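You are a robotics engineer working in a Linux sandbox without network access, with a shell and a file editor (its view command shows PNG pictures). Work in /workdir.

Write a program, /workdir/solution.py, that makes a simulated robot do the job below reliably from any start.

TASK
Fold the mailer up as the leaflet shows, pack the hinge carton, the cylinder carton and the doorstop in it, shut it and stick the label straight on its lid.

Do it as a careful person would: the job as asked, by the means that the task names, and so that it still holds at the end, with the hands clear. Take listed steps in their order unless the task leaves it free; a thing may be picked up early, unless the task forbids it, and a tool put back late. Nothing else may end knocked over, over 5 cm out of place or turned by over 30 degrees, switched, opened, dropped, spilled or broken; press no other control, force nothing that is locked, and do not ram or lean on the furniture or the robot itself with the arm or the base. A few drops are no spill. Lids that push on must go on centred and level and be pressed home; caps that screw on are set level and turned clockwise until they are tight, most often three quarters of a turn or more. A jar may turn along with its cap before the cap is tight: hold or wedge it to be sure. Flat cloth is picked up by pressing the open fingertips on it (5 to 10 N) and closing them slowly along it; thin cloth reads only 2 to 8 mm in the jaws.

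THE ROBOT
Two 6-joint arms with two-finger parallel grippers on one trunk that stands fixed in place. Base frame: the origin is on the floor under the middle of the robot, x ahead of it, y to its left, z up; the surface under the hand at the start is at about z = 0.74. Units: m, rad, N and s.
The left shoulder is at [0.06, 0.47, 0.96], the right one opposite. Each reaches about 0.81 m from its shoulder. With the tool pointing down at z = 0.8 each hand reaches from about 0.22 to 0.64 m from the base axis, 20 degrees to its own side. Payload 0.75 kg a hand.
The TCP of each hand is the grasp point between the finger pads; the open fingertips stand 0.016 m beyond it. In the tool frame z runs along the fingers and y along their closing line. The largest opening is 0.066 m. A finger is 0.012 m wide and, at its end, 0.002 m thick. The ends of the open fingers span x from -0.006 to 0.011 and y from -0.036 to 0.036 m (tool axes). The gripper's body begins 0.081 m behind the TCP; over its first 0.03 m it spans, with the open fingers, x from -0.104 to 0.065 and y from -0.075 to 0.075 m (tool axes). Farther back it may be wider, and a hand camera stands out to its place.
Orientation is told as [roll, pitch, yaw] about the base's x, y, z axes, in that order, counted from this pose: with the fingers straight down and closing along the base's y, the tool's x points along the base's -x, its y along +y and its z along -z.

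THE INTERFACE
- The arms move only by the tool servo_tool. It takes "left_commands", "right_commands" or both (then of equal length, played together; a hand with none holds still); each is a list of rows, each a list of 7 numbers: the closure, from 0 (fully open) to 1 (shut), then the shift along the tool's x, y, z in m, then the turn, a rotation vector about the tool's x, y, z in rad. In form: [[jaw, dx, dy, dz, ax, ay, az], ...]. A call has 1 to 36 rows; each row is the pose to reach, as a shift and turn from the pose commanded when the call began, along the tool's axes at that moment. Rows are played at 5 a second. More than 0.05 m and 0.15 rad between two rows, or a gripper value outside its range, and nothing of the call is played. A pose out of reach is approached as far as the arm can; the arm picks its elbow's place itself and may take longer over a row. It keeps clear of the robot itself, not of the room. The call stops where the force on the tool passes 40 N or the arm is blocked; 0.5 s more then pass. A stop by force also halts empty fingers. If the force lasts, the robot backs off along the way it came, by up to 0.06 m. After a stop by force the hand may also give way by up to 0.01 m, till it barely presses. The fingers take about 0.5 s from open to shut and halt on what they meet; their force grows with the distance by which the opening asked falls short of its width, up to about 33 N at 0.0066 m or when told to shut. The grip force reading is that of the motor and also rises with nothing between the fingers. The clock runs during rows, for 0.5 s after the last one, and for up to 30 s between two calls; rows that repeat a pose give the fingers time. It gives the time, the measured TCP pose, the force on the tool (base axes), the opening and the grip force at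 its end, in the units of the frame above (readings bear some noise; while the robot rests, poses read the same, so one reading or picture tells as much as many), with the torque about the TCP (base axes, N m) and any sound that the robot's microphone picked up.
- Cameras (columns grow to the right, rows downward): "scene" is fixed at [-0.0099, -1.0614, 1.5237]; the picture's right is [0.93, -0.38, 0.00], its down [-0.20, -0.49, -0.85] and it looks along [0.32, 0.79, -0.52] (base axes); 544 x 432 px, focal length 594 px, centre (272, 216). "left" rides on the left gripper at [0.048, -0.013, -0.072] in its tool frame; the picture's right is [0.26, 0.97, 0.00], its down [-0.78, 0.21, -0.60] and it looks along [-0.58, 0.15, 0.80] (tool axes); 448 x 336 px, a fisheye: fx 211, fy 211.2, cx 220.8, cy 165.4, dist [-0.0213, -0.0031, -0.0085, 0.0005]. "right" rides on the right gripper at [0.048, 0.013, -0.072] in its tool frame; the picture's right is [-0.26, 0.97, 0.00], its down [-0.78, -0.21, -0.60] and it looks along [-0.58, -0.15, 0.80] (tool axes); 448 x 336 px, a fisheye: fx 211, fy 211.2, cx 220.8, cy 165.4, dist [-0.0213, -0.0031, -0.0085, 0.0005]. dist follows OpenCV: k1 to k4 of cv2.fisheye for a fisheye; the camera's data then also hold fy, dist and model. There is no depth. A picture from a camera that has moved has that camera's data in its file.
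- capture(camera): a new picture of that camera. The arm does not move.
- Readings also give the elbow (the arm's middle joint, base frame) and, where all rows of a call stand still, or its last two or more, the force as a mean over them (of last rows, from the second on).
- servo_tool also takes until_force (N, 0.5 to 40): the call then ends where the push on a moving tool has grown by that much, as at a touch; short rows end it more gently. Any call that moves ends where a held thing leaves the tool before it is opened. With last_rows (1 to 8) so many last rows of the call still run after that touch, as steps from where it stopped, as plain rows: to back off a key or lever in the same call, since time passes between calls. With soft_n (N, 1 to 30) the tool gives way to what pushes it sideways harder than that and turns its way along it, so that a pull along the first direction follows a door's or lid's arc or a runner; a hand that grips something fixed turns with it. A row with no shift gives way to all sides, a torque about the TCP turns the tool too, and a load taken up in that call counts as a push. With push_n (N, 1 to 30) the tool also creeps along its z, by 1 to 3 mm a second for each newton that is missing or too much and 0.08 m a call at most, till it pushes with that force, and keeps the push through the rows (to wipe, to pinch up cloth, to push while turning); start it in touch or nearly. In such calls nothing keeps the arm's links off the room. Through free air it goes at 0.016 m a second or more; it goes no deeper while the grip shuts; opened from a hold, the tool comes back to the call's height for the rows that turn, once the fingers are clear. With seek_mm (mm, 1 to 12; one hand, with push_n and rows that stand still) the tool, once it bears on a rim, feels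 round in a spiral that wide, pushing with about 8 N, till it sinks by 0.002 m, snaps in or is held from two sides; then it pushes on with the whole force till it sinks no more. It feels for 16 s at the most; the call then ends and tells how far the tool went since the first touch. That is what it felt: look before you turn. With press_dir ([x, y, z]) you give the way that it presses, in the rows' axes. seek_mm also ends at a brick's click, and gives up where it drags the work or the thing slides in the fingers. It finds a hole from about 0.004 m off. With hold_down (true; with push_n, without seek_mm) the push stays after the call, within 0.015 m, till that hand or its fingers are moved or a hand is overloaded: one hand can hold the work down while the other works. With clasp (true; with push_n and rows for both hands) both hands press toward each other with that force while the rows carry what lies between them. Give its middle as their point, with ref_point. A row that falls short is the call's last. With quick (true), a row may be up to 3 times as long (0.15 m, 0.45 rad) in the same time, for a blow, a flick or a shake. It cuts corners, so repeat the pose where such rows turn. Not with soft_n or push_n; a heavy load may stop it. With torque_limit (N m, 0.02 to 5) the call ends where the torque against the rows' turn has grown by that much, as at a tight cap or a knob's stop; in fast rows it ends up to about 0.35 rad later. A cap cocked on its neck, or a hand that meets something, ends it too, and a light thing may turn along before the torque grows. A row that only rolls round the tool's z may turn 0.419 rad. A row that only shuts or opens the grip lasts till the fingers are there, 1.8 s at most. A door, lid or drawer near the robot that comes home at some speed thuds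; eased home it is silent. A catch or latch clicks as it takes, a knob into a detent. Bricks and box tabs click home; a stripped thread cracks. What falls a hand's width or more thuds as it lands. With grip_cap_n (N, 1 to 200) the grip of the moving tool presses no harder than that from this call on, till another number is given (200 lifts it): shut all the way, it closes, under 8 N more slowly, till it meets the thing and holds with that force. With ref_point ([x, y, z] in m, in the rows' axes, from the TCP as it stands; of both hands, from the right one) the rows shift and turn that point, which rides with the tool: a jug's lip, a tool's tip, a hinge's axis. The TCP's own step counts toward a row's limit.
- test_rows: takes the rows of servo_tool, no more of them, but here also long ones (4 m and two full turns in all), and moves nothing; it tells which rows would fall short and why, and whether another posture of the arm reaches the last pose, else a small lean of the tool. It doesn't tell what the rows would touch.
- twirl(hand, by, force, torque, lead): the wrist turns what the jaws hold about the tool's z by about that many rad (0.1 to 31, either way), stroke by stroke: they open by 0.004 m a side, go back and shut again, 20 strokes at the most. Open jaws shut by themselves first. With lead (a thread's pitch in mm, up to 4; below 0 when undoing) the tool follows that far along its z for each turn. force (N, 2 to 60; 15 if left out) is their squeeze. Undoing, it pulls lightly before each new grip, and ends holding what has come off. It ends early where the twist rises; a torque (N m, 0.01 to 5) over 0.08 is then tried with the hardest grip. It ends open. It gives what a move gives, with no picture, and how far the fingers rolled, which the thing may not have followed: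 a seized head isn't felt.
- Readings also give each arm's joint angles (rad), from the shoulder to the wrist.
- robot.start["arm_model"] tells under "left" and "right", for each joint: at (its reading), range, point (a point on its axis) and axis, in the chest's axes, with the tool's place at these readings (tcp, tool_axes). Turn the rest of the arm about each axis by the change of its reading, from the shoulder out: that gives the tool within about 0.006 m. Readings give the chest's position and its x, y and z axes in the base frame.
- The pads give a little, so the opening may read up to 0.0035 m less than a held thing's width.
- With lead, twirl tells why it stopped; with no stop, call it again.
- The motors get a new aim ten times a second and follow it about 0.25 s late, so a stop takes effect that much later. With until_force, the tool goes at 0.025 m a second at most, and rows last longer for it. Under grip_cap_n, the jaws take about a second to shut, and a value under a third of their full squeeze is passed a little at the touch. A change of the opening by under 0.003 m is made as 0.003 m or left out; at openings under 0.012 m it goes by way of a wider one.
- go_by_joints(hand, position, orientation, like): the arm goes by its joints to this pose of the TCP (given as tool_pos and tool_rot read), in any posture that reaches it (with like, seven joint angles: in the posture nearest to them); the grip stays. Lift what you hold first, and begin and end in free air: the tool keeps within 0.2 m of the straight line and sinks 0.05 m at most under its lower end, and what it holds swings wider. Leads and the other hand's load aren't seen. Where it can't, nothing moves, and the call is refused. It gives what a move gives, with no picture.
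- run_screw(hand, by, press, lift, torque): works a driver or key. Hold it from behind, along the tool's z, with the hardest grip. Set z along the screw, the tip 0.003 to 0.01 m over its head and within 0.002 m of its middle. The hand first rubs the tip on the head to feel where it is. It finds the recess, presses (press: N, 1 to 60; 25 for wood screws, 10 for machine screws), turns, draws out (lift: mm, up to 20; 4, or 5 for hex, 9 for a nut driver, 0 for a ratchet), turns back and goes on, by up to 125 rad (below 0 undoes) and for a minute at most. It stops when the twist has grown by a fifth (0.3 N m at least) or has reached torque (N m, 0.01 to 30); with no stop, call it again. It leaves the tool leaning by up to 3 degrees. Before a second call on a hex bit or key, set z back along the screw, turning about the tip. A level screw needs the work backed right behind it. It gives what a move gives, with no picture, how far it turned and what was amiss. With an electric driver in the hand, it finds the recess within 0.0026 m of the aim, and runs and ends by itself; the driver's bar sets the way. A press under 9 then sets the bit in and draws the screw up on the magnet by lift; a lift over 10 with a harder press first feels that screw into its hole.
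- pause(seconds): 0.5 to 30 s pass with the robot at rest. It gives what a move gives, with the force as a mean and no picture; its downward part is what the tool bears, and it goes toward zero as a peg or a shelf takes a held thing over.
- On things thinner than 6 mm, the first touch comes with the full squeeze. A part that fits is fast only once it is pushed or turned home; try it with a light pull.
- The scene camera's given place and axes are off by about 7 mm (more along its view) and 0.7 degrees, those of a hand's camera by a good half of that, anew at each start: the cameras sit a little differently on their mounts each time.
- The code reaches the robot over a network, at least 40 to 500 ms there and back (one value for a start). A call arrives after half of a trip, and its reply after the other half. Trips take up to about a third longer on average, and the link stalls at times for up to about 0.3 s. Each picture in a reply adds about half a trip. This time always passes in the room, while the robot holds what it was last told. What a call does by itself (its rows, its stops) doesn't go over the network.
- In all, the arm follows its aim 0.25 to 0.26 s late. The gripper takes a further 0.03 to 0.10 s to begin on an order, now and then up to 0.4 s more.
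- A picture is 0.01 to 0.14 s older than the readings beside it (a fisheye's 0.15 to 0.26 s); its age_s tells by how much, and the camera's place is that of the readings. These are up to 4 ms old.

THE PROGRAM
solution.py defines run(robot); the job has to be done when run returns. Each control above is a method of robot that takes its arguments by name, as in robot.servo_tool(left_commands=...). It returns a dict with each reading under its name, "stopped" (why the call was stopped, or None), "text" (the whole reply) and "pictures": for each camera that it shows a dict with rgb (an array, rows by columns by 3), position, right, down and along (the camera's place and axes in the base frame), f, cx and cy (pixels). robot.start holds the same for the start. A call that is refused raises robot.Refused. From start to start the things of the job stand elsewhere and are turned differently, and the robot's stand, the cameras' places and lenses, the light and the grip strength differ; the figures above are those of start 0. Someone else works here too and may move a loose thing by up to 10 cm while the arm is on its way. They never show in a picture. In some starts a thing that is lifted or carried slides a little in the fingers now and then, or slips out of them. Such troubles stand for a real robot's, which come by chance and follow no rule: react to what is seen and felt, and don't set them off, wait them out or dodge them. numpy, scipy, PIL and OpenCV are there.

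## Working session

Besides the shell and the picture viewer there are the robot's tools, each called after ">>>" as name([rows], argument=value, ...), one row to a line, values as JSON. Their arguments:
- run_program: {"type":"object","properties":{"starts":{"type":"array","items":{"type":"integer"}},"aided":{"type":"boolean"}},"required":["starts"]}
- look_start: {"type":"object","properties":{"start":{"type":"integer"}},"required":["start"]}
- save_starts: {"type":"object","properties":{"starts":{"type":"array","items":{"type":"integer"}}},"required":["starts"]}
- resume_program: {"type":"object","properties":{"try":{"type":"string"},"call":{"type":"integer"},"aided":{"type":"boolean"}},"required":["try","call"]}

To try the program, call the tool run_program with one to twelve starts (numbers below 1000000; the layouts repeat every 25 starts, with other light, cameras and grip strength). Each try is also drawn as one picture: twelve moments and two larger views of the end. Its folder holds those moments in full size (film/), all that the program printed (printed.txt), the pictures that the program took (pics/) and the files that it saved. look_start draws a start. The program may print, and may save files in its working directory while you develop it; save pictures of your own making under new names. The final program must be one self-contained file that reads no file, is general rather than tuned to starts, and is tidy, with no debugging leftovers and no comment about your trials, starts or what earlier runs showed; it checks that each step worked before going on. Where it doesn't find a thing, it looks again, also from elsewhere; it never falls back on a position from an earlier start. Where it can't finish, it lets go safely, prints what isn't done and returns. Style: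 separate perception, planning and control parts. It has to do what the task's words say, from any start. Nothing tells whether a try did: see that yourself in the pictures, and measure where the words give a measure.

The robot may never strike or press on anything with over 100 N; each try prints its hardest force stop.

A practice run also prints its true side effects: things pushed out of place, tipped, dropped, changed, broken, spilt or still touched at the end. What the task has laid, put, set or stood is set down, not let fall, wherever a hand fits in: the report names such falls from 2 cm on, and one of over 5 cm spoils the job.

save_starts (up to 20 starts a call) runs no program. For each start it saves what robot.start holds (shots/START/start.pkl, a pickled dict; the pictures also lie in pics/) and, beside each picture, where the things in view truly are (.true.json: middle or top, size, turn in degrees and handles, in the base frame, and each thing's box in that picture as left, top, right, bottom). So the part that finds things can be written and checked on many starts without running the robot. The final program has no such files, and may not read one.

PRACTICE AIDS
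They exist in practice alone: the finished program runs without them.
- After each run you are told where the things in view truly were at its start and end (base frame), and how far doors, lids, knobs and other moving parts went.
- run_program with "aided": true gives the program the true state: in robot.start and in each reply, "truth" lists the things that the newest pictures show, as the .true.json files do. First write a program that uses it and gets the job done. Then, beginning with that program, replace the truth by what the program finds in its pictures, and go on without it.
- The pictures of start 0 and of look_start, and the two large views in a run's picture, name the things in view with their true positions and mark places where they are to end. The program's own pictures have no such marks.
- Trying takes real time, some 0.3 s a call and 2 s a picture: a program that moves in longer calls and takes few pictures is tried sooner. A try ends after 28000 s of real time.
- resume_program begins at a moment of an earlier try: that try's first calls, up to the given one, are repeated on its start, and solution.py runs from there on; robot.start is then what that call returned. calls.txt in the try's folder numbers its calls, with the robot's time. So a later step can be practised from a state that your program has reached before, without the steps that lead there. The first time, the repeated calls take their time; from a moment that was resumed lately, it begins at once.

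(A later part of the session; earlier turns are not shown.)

```bash
cd /workdir && ls src dev runs | head -100 && wc -l src/*.py dev/*.py
```

```text
dev:
__pycache__
cam.py
check.py
errfit.py
flatfit.py
half.npy
harness.py
kin0.py
layouts.py
mosaic.py
sel.py
steps.py

runs:
003_start21
004_start21
005_start0
005_start21
006_start6
007_start21
008_start21
009_start21
010_start21
011_start21
012_start21
013_start21
014_start21
015_start21
016_start21
017_start21
018_start21
019_start21
020_start21
021_start21
022_start21
023_start21
024_start21
025_start21
026_start21
027_start21
028_start21
029_start21
030_start21
031_start21
032_start21
033_start21
034_start21
035_start21
036_start21

src:
a_geometry.py
b_perception.py
c_control.py
d_planning.py
  340 src/a_geometry.py
  383 src/b_perception.py
  222 src/c_control.py
  120 src/d_planning.py
   27 dev/cam.py
   66 dev/check.py
   35 dev/errfit.py
   63 dev/flatfit.py
   93 dev/harness.py
   31 dev/kin0.py
   30 dev/layouts.py
    7 dev/mosaic.py
   12 dev/sel.py
   25 dev/steps.py
 1454 total
```

```bash
cd /workdir && cat src/a_geometry.py
```

```text
"""Fold a roll-end mailer, pack three things in it, shut it and stick a label on its lid.

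Parts: geometry (arms, cameras, the card), perception, control, planning, and the job itself.
Lengths are in metres and angles in radians, unless a name or a comment says mm or degrees.
"""
import re

import cv2
import numpy as np
from scipy.ndimage import gaussian_filter, map_coordinates
from scipy.spatial.transform import Rotation

# ======================================================================================
# Geometry
# ======================================================================================

HANDS = ("left", "right")
SIDE = {"left": 1, "right": -1}
OTHER = {"left": "right", "right": "left"}
EX, EY, EZ = np.eye(3)
MM, DEG = 0.001, np.pi / 180
TABLE_Z = 0.74
TOOL_DOWN = np.diag([-1.0, 1.0, -1.0])
TIP = np.array([5.0, 0.0, 16.0]) * MM       # the point between the fingertips, from the TCP
MAX_OPENING = 0.066


class Setback(Exception):
    """A step that could not be done."""


def unit(v):
    v = np.asarray(v, float)
    return v / (np.linalg.norm(v, axis=-1, keepdims=True) + 1e-12)


def wrap(angle, period=2 * np.pi):
    return (angle + period / 2) % period - period / 2


def skew(v):
    return np.array([[0, -v[2], v[1]], [v[2], 0, -v[0]], [-v[1], v[0], 0]])


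def turn(rotvec):
    angle = np.sqrt(rotvec[0] ** 2 + rotvec[1] ** 2 + rotvec[2] ** 2)
    if angle < 1e-9:
        return np.eye(3)
    k = skew(rotvec) / angle
    return np.eye(3) + np.sin(angle) * k + (1 - np.cos(angle)) * k @ k


def rotvec(matrix):
    return Rotation.from_matrix(matrix).as_rotvec()


class Pose:
    """A rigid transform; `a @ b` chains two, `a(points)` maps points."""

    def __init__(self, p=(0, 0, 0), R=None):
        self.p = np.array(p, float)
        self.R = np.eye(3) if R is None else np.array(R, float)

    def __matmul__(self, other):
        return Pose(self.p + self.R @ other.p, self.R @ other.R)

    def __call__(self, points):
        return np.asarray(points, float) @ self.R.T + self.p

    def inverse(self):
        return Pose(-self.R.T @ self.p, self.R.T)

    def shifted(self, by):
        return Pose(self.p + by, self.R)

    def toward(self, other, share):
        spin = turn(rotvec(self.R.T @ other.R) * share)
        return Pose(self.p + (other.p - self.p) * share, self.R @ spin)

    def gap(self, other):
        """Distance and angle to another pose."""
        return np.linalg.norm(other.p - self.p), np.linalg.norm(rotvec(self.R.T @ other.R))


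class Hold(Pose):
    """A pose of the point between a gripper's fingertips, and the opening between them."""

    def __init__(self, pose, opening):
        super().__init__(pose.p, pose.R)
        self.opening = opening

    def moved(self, transform):
        return Hold(transform @ self, self.opening)

    def shifted(self, by):
        return Hold(super().shifted(by), self.opening)

    def backed(self, by):
        return self.shifted(-self.R[:, 2] * by)

    def opened(self, opening):
        return Hold(self, opening)

    def toward(self, other, share):
        return Hold(super().toward(other, share), self.opening + (other.opening - self.opening) * share)

    def sided(self, hand):
        """A hold given for the left hand, for either hand."""
        flip = np.array([1, SIDE[hand], 1])
        return Hold(Pose(self.p * flip, self.R * np.outer(flip, flip)), self.opening)


def about(point, spin):
    """The transform that turns by a rotation vector about a point."""
    R = turn(spin)
    return Pose(point - R @ point, R)


def on_table(x, y, yaw):
    return Pose((x, y, TABLE_Z), turn(EZ * yaw))


def tool_axes(pointing, looking):
    """Tool axes with the fingers along `pointing` and the camera facing nearest to `looking`."""
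    z = unit(pointing)
    x = -unit(looking - z * (z @ looking))
    return np.column_stack([x, np.cross(z, x), z])


def leaning(heading, tilt, looking):
    """Tool axes with the fingers tilted from straight down toward `heading` (all in degrees)."""
    ahead = turn(EZ * heading * DEG) @ EX
    return turn(np.cross(ahead, EZ) * tilt * DEG) @ turn(EZ * looking * DEG) @ TOOL_DOWN


class Kinematics:
    """The six joints of one arm, from the robot's own description of it."""

    JOINTS = [0, 1, 3, 4, 5, 6]

    def __init__(self, model, chest):
        pick = lambda key: np.array(model[key], float)[self.JOINTS]
        self.home, self.limits = pick("at"), pick("range")
        self.points, self.axes = pick("point") + chest, unit(pick("axis"))
        axes = Rotation.from_matrix(np.array(model["tool_axes"]).T).as_matrix()
        self.tool = Pose(np.array(model["tcp"]) + chest, axes)

    def chain(self, q):
        """The TCP's pose, and a point and the axis of each joint."""
        R, t = np.eye(3), np.zeros(3)
        points, axes = np.empty((6, 3)), np.empty((6, 3))
        for i in range(6):
            points[i], axes[i] = R @ self.points[i] + t, R @ self.axes[i]
            R = R @ turn(self.axes[i] * (q[i] - self.home[i]))
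            t = points[i] - R @ self.points[i]
        return Pose(t, R) @ self.tool, points, axes

    def forward(self, q):
        return self.chain(q)[0]

    def jacobian(self, q, point=None):
        pose, points, axes = self.chain(q)
        point = pose.p if point is None else point
        return np.vstack([np.cross(axes, point - points).T, axes.T])

    def inverse(self, goal, near=None):
        """The joint angles that reach a pose, or None: those next to `near`, else with the wrist bent down."""
        q = self._solve(goal, self.home if near is None else near)
        if q is not None and near is None:
            q[3:] = wrap(q[3:] if wrap(q[4]) > 0 else q[3:] * (1, -1, 1) + (np.pi, 0, np.pi))
        return q if q is not None and (self.limits[:, 0] < q).all() and (q < self.limits[:, 1]).all() else None

    def _solve(self, goal, q):
        q = np.array(q, float)
        for _ in range(40):
            pose, points, axes = self.chain(q)
            error = np.r_[goal.p - pose.p, rotvec(goal.R @ pose.R.T)]
            if np.abs(error).max() < 5e-5:
                return q
            J = np.vstack([np.cross(axes, pose.p - points).T, axes.T])
            step = np.linalg.solve(J.T @ J + 1e-5 * np.eye(6), J.T @ error)
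            q = q + step * min(1, 0.5 / np.abs(step).max())
            q[2] = max(q[2], 0.1)
        return None


class Lens:
    """A pinhole or fisheye camera model; points and rays are in the camera's axes."""

    def __init__(self, data):
        self.focal = np.array([data["f"], data.get("fy", data["f"])], float)
        self.centre = np.array([data["cx"], data["cy"]], float)
        self.dist = np.array(data["dist"], float) if data.get("model") == "fisheye" else None

    def _stretch(self, angle):
        a2 = angle * angle
        return 1 + a2 * (self.dist[0] + a2 * (self.dist[1] + a2 * (self.dist[2] + a2 * self.dist[3])))

    def project(self, points):
        xy, z = points[..., :2], points[..., 2:]
        if self.dist is None:
            return self.centre + self.focal * xy / np.maximum(z, 1e-3)
        radius = np.linalg.norm(xy, axis=-1, keepdims=True) + 1e-12
        angle = np.arctan2(radius, z)
        return self.centre + self.focal * xy / radius * angle * self._stretch(np.minimum(angle, 1.2))

    def rays(self, pixels):
        xy = (np.asarray(pixels, float) - self.centre) / self.focal
        if self.dist is None:
            return unit(np.concatenate([xy, np.ones_like(xy[..., :1])], -1))
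        radius = np.linalg.norm(xy, axis=-1, keepdims=True) + 1e-12
        angle = radius
        for _ in range(8):
            angle = radius / self._stretch(np.minimum(angle, 1.2))
        return np.concatenate([np.sin(angle) * xy / radius, np.cos(angle)], -1)


def block(x, y, z):
    return np.array([(a, b, c) for a in x for b in y for c in z], float) * MM


def gripper_parts(opening):
    """Convex pieces of the gripper, as corner points in the frame of the fingertips."""
    parts = []
    for side in (1, -1):
        sections = (((-5, 5), 2, 0), ((-24, 14), 20, -46), ((-35, 25), 28, -68))
        finger = np.vstack([block(x, (0, side * thick), (z,)) for x, thick, z in sections])
        parts.append(finger + EY * side * opening / 2)
        parts.append(block((-28, 20), (0, side * 30), (-68, -90)) + EY * side * opening / 2)
    parts.append(block((-40, 30), (-76, 76), (-84, -128)))
    parts.append(block((-35, 25), (-30, 30), (-128, -240)))
    parts.append(block((-110, -40), (-22, 22), (-95, -143)))
    parts.append(block((30, 60), (-25, 25), (-78, -108)))
    return parts


CARD = 2.8 * MM          # thickness of the card
HINGES = ["front", "back", "lid", "tuck"] + [
    f"{hand} {part}" for hand in HANDS
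    for part in ("front ear", "back ear", "outer", "top", "inner", "wing")]


class Panel:
    """One stiff piece of the blank. It is described as it lies flat, in the mailer's frame:
    the origin under the middle of the floor, x toward the lid, y to the left."""

    def __init__(self, name, parent, hinge, outward, outline):
        self.name, self.parent = name, parent
        self.outward = np.array([*outward, 0.0])
        self.pivot = np.array([*hinge, 0.0]) * MM + EZ * CARD / 2
        self.axis = np.cross(self.outward, EZ)
        flat = np.array(outline, np.float32)
        hull = cv2.convexHull(flat, clockwise=False)[:, 0].astype(float) * MM
        along = unit(np.roll(hull, -1, 0) - hull)
        self.normals = np.column_stack([along[:, 1], -along[:, 0]])
        self.offsets = (self.normals * hull).sum(1)
        self.corners = np.column_stack([hull, np.full(len(hull), CARD / 2)])

    def outside_by(self, flat_points):
        """How far points of the panel's plane lie outside its outline."""
        return (flat_points[..., :2] @ self.normals.T - self.offsets).max(-1)


def make_panels():
    def both(half):
        return half + [(x, -y) for x, y in half]

    panels = [
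        Panel("floor", None, (0, 0), (0, 0), both([(-61.5, 103.2), (61.5, 103.2)])),
        Panel("front", "floor", (-61.5, 0), (-1, 0), both([(-61.5, 100), (-124.5, 100)])),
        Panel("back", "floor", (61.5, 0), (1, 0), both([(61.5, 100), (124.7, 100)])),
        Panel("lid", "back", (124.7, 0), (1, 0), both([(124.7, 92), (244.3, 92)])),
        Panel("tuck", "lid", (244.3, 0), (1, 0),
              both([(244.3, 87), (278, 87), (289, 84), (297, 76), (300, 65)]))]
    ear = [(65, 100), (65, 152), (68.5, 155.4), (107.4, 155.4), (120.5, 132.6), (122.8, 100)]
    wing = [(127, 92), (128, 100), (131.5, 108.5), (137.5, 116.5), (145.5, 123.7),
            (162.6, 136.3), (177.5, 145), (218.5, 145), (237, 92)]
    for hand, s in SIDE.items():
        def add(part, parent, hinge, outline):
            panels.append(Panel(f"{hand} {part}", parent, (0, s * hinge), (0, s),
                                [(x, s * y) for x, y in outline]))

        def band(x0, y0, x1, y1):
            return [(-x0, y0), (x0, y0), (x1, y1), (-x1, y1)]

        add("front ear", "front", 100, [(-x, y) for x, y in ear])
        add("back ear", "back", 100, ear)
        add("outer", "floor", 103.2, band(62.5, 103.2, 62.5, 166.4))
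        add("top", f"{hand} outer", 166.4, band(58.3, 166.4, 58.3, 173.3))
        add("inner", f"{hand} top", 173.3, band(58.3, 173.3, 55.3, 232.6))
        add("wing", "lid", 92, wing)
    return {panel.name: panel for panel in panels}


PANELS = make_panels()


class Mailer:
    """The mailer's shape: where its floor lies and how far each crease is folded."""

    def __init__(self, place, angles):
        self.place = np.array(place, float)
        self.angle = dict(angles)
        self.base = on_table(*self.place)
        self.frame = {"floor": self.base}
        for name in HINGES:
            panel = PANELS[name]
            self.frame[name] = self.frame[panel.parent] @ about(panel.pivot, panel.axis * self.angle[name])

    def folded(self, changes):
        """The same mailer with some creases at other angles (in degrees)."""
        return Mailer(self.place, {**self.angle, **{k: v * DEG for k, v in changes.items()}})

    def degrees(self, name):
        return self.angle[name] / DEG

    def hinge(self, name):
        return self.frame[name](PANELS[name].pivot), self.frame[name].R @ PANELS[name].axis

    def corners(self, name):
        return self.frame[name](PANELS[name].corners)

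    def cast(self, origin, rays):
        """For each panel (rows) and ray (columns), the distance at which the ray meets it."""
        hits = np.full((len(PANELS), len(rays)), np.inf)
        for row, (name, panel) in enumerate(PANELS.items()):
            frame = self.frame[name]
            start, way = frame.R.T @ (origin - frame.p), rays @ frame.R
            face = CARD if start[2] > CARD / 2 else 0.0
            reach = (face - start[2]) / np.where(np.abs(way[:, 2]) < 1e-9, 1e-9, way[:, 2])
            inside = (reach > 0) & (panel.outside_by(start + way * reach[:, None]) < 0)
            hits[row, inside] = reach[inside]
        return hits


def carried_by(name):
    """The creases that move a panel."""
    return [] if name == "floor" else [name] + carried_by(PANELS[name].parent)
```

```bash
cd /workdir && cat src/c_control.py src/d_planning.py
```

```text
# ======================================================================================
# Control
# ======================================================================================

OPEN, SHUT = 0.0, 1.0


def closure(opening):
    return float(np.clip(1 - opening / MAX_OPENING, 0, 1))


def resample(start, waypoints, speed, spin):
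    """Holds a row apart along waypoints, at `speed` m/s and `spin` rad/s at most."""
    holds = [start] + list(waypoints)
    seconds = [max(*np.divide(a.gap(b), (speed, spin)), abs(a.opening - b.opening) / speed) + 1e-6
               for a, b in zip(holds[:-1], holds[1:])]
    clock = np.r_[0, np.cumsum(seconds)]
    rows = []
    for t in np.linspace(0, clock[-1], int(np.ceil(clock[-1] * 5)) + 1)[1:]:
        k = min(np.searchsorted(clock, t) - 1, len(seconds) - 1)
        rows.append(holds[k].toward(holds[k + 1], (t - clock[k]) / seconds[k]))
    return rows


class Arm:
    """One arm's readings and commands. Its joints trail their commands by sag and friction,
    so each command leads the aim by the `lag` expected for the way the joint is moving."""

    FRICTION = np.array([2.5, 6.0, 6.7, 1.5, 3.5, 3.0]) * 1e-3

    def __init__(self, hand, kinematics):
        self.hand, self.kinematics = hand, kinematics
        self.q = self.aim = kinematics.home
        self.trim = np.zeros(6)
        self.lag = self.band(self.q)[0] * 0.7
        self.command = kinematics.forward(self.aim + self.lag)
        self.jaw, self.opening, self.force, self.touching = OPEN, MAX_OPENING, np.zeros(3), False

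    def read(self, reply):
        self.q = np.array(reply[f"{self.hand}_joint angles"])[Kinematics.JOINTS]
        self.opening = reply[f"{self.hand}_opening"]
        self.force = np.array(reply[f"{self.hand}_force"])

    def band(self, q):
        """The middle and the half width of the lag of each joint."""
        pose, points, _ = self.kinematics.chain(q)
        lever = np.linalg.norm((0.55 * pose.p + 0.45 * points[4] - points[1])[:2])
        shoulder = np.eye(6)[1] * lever
        return -0.046 * shoulder, self.FRICTION + 0.025 * shoulder

    def start_from_reading(self):
        """Outside contact, take the arm to be where it reads."""
        if not self.touching:
            self.aim, self.lag = self.q, self.aim + self.lag - self.q

    def stopped(self):
        self.aim, self.lag = self.q, self.band(self.q)[0]
        self.command = self.kinematics.forward(self.q + self.lag)

    def arrived(self):
        """Learn from where a free move ended."""
        self.trim = self.trim + 0.25 * (self.aim - self.q).clip(-0.01, 0.01)

    def lead(self, aim):
        """Advance the aim by one row; return the pose to command for it."""
        middle, half = self.band(aim)
        step = aim - self.aim
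        settled = 1 - np.exp(-np.abs(step) / 0.004)
        self.lag = self.lag + (middle + self.trim + np.sign(step) * half - self.lag) * settled
        self.aim = aim
        return self.kinematics.forward(aim + self.lag)


class Rig:
    """The robot, moved in terms of where its fingertips truly are."""

    ROWS = 36

    def __init__(self, robot):
        self.robot = robot
        chest = np.array(robot.start["chest position"]).round(3)
        self.arms = {hand: Arm(hand, Kinematics(robot.start["arm_model"][hand], chest)) for hand in HANDS}
        self.estimator = Estimator({hand: arm.kinematics for hand, arm in self.arms.items()})
        self.heard = ""
        self._read(robot.start)

    def _read(self, reply):
        for arm in self.arms.values():
            arm.read(reply)
        self.heard += " ".join(line for line in reply["text"].splitlines() if "sound" in line or "heard" in line)

    def tip(self, hand):
        return Hold(self.estimator.tip(hand, self.arms[hand].q), self.arms[hand].opening)

    def aim(self, hand):
        return Hold(self.estimator.tip(hand, self.arms[hand].aim), (1 - self.arms[hand].jaw) * MAX_OPENING)

    def pressing(self, hand, hold, newtons):
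        """The hold to aim at so that fingertips which touch at `hold` press down with a force."""
        lever = np.linalg.norm((hold.p - self.arms[hand].kinematics.points[1])[:2])
        return hold.shifted(-EZ * newtons * lever ** 2 / 0.32 * MM)

    def felt(self, hand, height):
        """Take note that the fingertips rest on something at a known height."""
        hold = self.tip(hand)
        lowest = hold(np.vstack(gripper_parts(hold.opening)))[:, 2].min()
        self.estimator.raise_arm(hand, np.clip(height - lowest, -4 * MM, 4 * MM))

    def view(self, name, data):
        view = View(name, data, {hand: arm.q for hand, arm in self.arms.items()},
                    {hand: arm.opening for hand, arm in self.arms.items()})
        self.estimator.place(view)
        return view

    def look(self, name):
        return self.view(name, self.robot.capture(camera=name)["pictures"][name])

    def wait(self, seconds=0.5):
        self._read(self.robot.pause(seconds=seconds))

    def joint_path(self, hand, poses, q=None):
        """Joint readings along a path, or None if the arm cannot follow it smoothly."""
        q, path = self.arms[hand].aim if q is None else q, []
        for pose in poses:
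            q = self.estimator.joints_for(hand, pose, q)
            if q is None or q[2] < 0.25:
                return None
            path.append(q)
        return path

    def play(self, tracks, rest=0, carrying=False, **options):
        """Play one hold a row for each hand in `tracks`, then `rest` still rows.
        Return why the robot stopped early, or None."""
        count = max(len(track) for track in tracks.values()) + rest
        plans = {}
        for hand, track in tracks.items():
            path = self.joint_path(hand, track)
            if path is None:
                raise Setback(f"the {hand} arm cannot reach {np.round(track[-1].p, 3)}")
            plan = [(q, closure(hold.opening)) for q, hold in zip(path, track)]
            plans[hand] = plan + plan[-1:] * (count - len(plan))
        steps = []
        for k in range(count):
            goals = {hand: self.arms[hand].lead(plan[k][0]) for hand, plan in plans.items()}
            last = steps[-1] if steps else {hand: (self.arms[hand].command,) for hand in plans}
            gaps = np.array([last[hand][0].gap(goals[hand]) for hand in plans])
            pieces = int((gaps / (0.048, 0.145)).max()) + 1
            steps += [{hand: (last[hand][0].toward(goals[hand], (i + 1) / pieces), plans[hand][k][1])
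                       for hand in plans} for i in range(pieces)]
        while steps:
            stop = self._send(steps[:self.ROWS], options)
            if stop and (carrying or "left the tool" not in stop):
                return stop
            row = re.search(r"row (\d+)", stop or "")
            steps = steps[int(row.group(1)) if row else self.ROWS:]
        for hand, plan in plans.items():
            self.arms[hand].aim = plan[-1][0]
            if not self.arms[hand].touching and len(plan) > 3:
                self.arms[hand].arrived()
        return None

    def _send(self, steps, options, resume=True):
        commands = {}
        for hand in steps[0]:
            arm = self.arms[hand]
            moves = [(arm.command.inverse() @ step[hand][0], step[hand][1]) for step in steps]
            commands[f"{hand}_commands"] = [[float(jaw), *move.p.tolist(), *rotvec(move.R).tolist()]
                                            for move, jaw in moves]
            arm.command, arm.jaw = steps[-1][hand]
        reply = self.robot.servo_tool(**commands, **options)
        self._read(reply)
        lost = "out of reach" in reply["text"]
        if reply["stopped"] or lost:
            for hand in steps[0]:
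                self.arms[hand].stopped()
        if reply["stopped"] and resume:
            for arm in self.arms.values():
                if arm.hand not in steps[0]:        # a stop slackens the idle hand too
                    wanted, arm.command = arm.command, arm.kinematics.forward(arm.q + arm.band(arm.q)[0])
                    self._send([{arm.hand: (arm.command.toward(wanted, share), arm.jaw)}
                                for share in (0.5, 1)], {}, False)
        return reply["stopped"] or ("out of reach" if lost else None)

    def move(self, paths, speed=0.14, touching=False, rest=0, spin=0.55, **options):
        """Move hands through waypoints. `touching` tells that they end up pressing on something."""
        tracks = {}
        for hand, waypoints in paths.items():
            self.arms[hand].start_from_reading()
            self.arms[hand].touching = touching
            tracks[hand] = resample(self.aim(hand), waypoints, speed, spin)
        return self.play(tracks, rest, **options)

    def swing(self, goals):
        """Take hands to far holds joint by joint, so that each wrist turns the way it can."""
        tracks = {}
        for hand, goal in goals.items():
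            arm = self.arms[hand]
            arm.touching = False
            arm.start_from_reading()
            end = self.estimator.joints_for(hand, goal)
            if end is None:
                raise Setback(f"the {hand} arm cannot reach {np.round(goal.p, 3)}")
            start = self.aim(hand)
            count = int(max(np.abs(end - arm.aim).max() / 0.135, *np.divide(start.gap(goal), (0.04, 0.135)))) + 1
            tracks[hand] = [Hold(self.estimator.tip(hand, arm.aim + (end - arm.aim) * share),
                                 start.opening + (goal.opening - start.opening) * share)
                            for share in np.linspace(0, 1, count + 1)[1:]]
        return self.play(tracks)

    def settle(self, hand, goal, within=1.2 * MM):
        """Bring a free hand exactly to a pose."""
        for _ in range(3):
            if self.tip(hand).gap(goal)[0] < within:
                break
            self.move({hand: [goal]}, 0.05, rest=1)

    def grip(self, hand, jaw, **options):
        """Open or shut a hand where it is."""
        self._send([{hand: (self.arms[hand].command, jaw)}] * 3, options)
        return self.arms[hand].opening


# ======================================================================================
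# Planning
# ======================================================================================
# Strokes are laid out for the left hand, in the mailer's frame, in mm and degrees.

def at(point, axes, opening=66.0, finger=0):
    """The hold that puts one fingertip (+1 or -1 along the tool's y), or their middle, at a point."""
    middle = np.asarray(point, float) - axes[:, 1] * finger * opening / 2
    return Hold(Pose(middle * MM, axes), opening * MM)


def resting(hold, z):
    """The same hold at the height at which its lowest point is at z."""
    return hold.shifted(EZ * (z * MM - hold(np.vstack(gripper_parts(hold.opening)))[:, 2].min()))


def on_panel(name, angles, pose, opening):
    """A hold that rides on a panel, given as if the blank lay flat."""
    shape = Mailer((0, 0, 0), {hinge: angles.get(hinge, 0) * DEG for hinge in HINGES})
    return Hold(shape.base.inverse() @ shape.frame[name] @ pose, opening * MM)


class Flap:
    """A flap with a level crease, worked by a hand whose jaws close across that crease."""

    def __init__(self, crease, outward, length, looking, forward=0):
        self.forward = forward
        self.crease, self.outward, self.length, self.looking = np.array([*crease, 0.0]), outward, length, looking
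        self.finger = int(np.sign(self.axes(0)[:, 1] @ outward))

    def axes(self, tilt, forward=0):
        return turn(np.cross(EZ, self.outward) * tilt * DEG) @ leaning(0, forward, self.looking)

    def point(self, radius, angle, behind=1.4):
        """A point at or `behind` the middle of the card when the flap is folded up by `angle`."""
        c, s = np.cos(angle * DEG), np.sin(angle * DEG)
        return self.crease + self.outward * (radius * c + behind * s) + EZ * (1.4 + radius * s - behind * c)

    def outer_finger(self, point, tilt, opening=66.0):
        return at(point, self.axes(tilt, self.forward), opening, self.finger)

    def prise(self, forward, top, jaws=66.0):
        """One finger on the table at the flap's edge, one on the card behind its crease; then rock."""
        corner = EZ * 5 * np.sin(forward * DEG)
        anchor = self.crease + self.outward * (self.length + 1 - jaws) + EZ * 2.8

        def edge(gap, z):
            return at(self.point(self.length + gap, 0) + EZ * z + corner, self.axes(7, forward), jaws, self.finger)

        def rocked(angle):
            span = self.point(self.length + 1, angle) - anchor
            tilt = -np.arctan2(span[2], span @ self.outward) / DEG
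            return at(anchor + corner, self.axes(tilt, forward), np.linalg.norm(span), -self.finger)

        return ([edge(12, 70), edge(8, 8)], [edge(5, -1), edge(-1, -1)],
                [rocked(angle) for angle in np.linspace(0, top, 8)])

    def scoop(self, tilt, opening):
        """Slide the outer finger along the table under the raised edge."""
        return [resting(self.outer_finger(self.point(self.length + gap, 0), tilt, opening), z)
                for gap, z in ((15, 45), (13, 7), (8, -0.5), (-6, -0.5))]


WALL_SIDE = {"back": 1, "front": -1}
# How the ear is bent and how the fingers swivel on it (degrees), at each angle of its wall.
WALL_ANGLES = (0, 22, 44, 66, 88, 110, 132, 146)
EAR_BEND = (45, 45, 30, 15, 0, -15, -30, -38)
EAR_SWIVEL = {"back": (0, 15, 30, 45, 45, 45, 45, 45), "front": (-8, 10, 29, 43, 47, 52, 52, 52)}


def ear_flap(wall):
    s = WALL_SIDE[wall]
    return Flap((s * 95, 100), EY, 55.4, 180 if s > 0 else 0, EAR_SWIVEL[wall][0])


def ear_pinch(wall, angle, opening=0.0):
    """The hold on an ear by which its wall is folded to `angle`."""
    s = WALL_SIDE[wall]
    bend, swivel = (np.interp(angle, WALL_ANGLES, table) for table in (EAR_BEND, EAR_SWIVEL[wall]))
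    axes = turn(-EZ * s * swivel * DEG) @ leaning(-90, 90, ear_flap(wall).looking)
    pose = Pose(np.array([s * 97, 126, 1.4]) * MM, axes)
    return on_panel(f"left {wall} ear", {wall: angle, f"left {wall} ear": bend}, pose, opening)


def inner_wall_hold(z):
    return at((0, 212, z), leaning(-90, 8, 90))


def ear_sweep(wall, wall_angle, last=140):
    """Shut fingers push an ear in from behind."""
    s, ear = WALL_SIDE[wall], f"left {wall} ear"
    axes = leaning(-90, 42, 180) if s > 0 else leaning(-92, 45, 0)

    def key(angle, behind):
        point = Pose(np.array([s * 90, 141, -behind]) * MM)
        return Hold(Pose(on_panel(ear, {wall: wall_angle, ear: angle}, point, 0).p, axes), 0.0)

    first = key(0, 36)
    return [first.backed(0.05), first] + [key(angle, np.interp(angle, (10, 90), (14, 3)))
                                          for angle in np.linspace(10, last, 7)]


SIDE_FLAP = Flap((0, 173.3), EY, 59.3, 0, 0)
SIDE_WALL = Flap((0, 103.2), EY, 129.4, 0, 0)


def side_lift():
    """Shut fingers go under the side's raised edge and stand the whole side up."""
    scoop = SIDE_WALL.scoop(38, 0)
    rise = [SIDE_WALL.outer_finger(SIDE_WALL.point(radius, angle, 4), 38 + angle / 8, 0)
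            for radius, angle in ((122, 10), (120, 22), (114, 35), (98, 48), (75, 62), (56, 76), (50, 88))]
    return scoop, rise


def side_roll():
    """The outer finger keeps the wall up while the inner one rolls the rest of the side over and down."""
    def key(z, tilt, opening, y=105.5):
        return SIDE_WALL.outer_finger((0, y, z), tilt, opening)

    return [key(50, 48, 56), key(48, 25, 54), key(45, 0, 48), key(32, 0, 40), key(24, 0, 26), key(22, 0, 5)]
```

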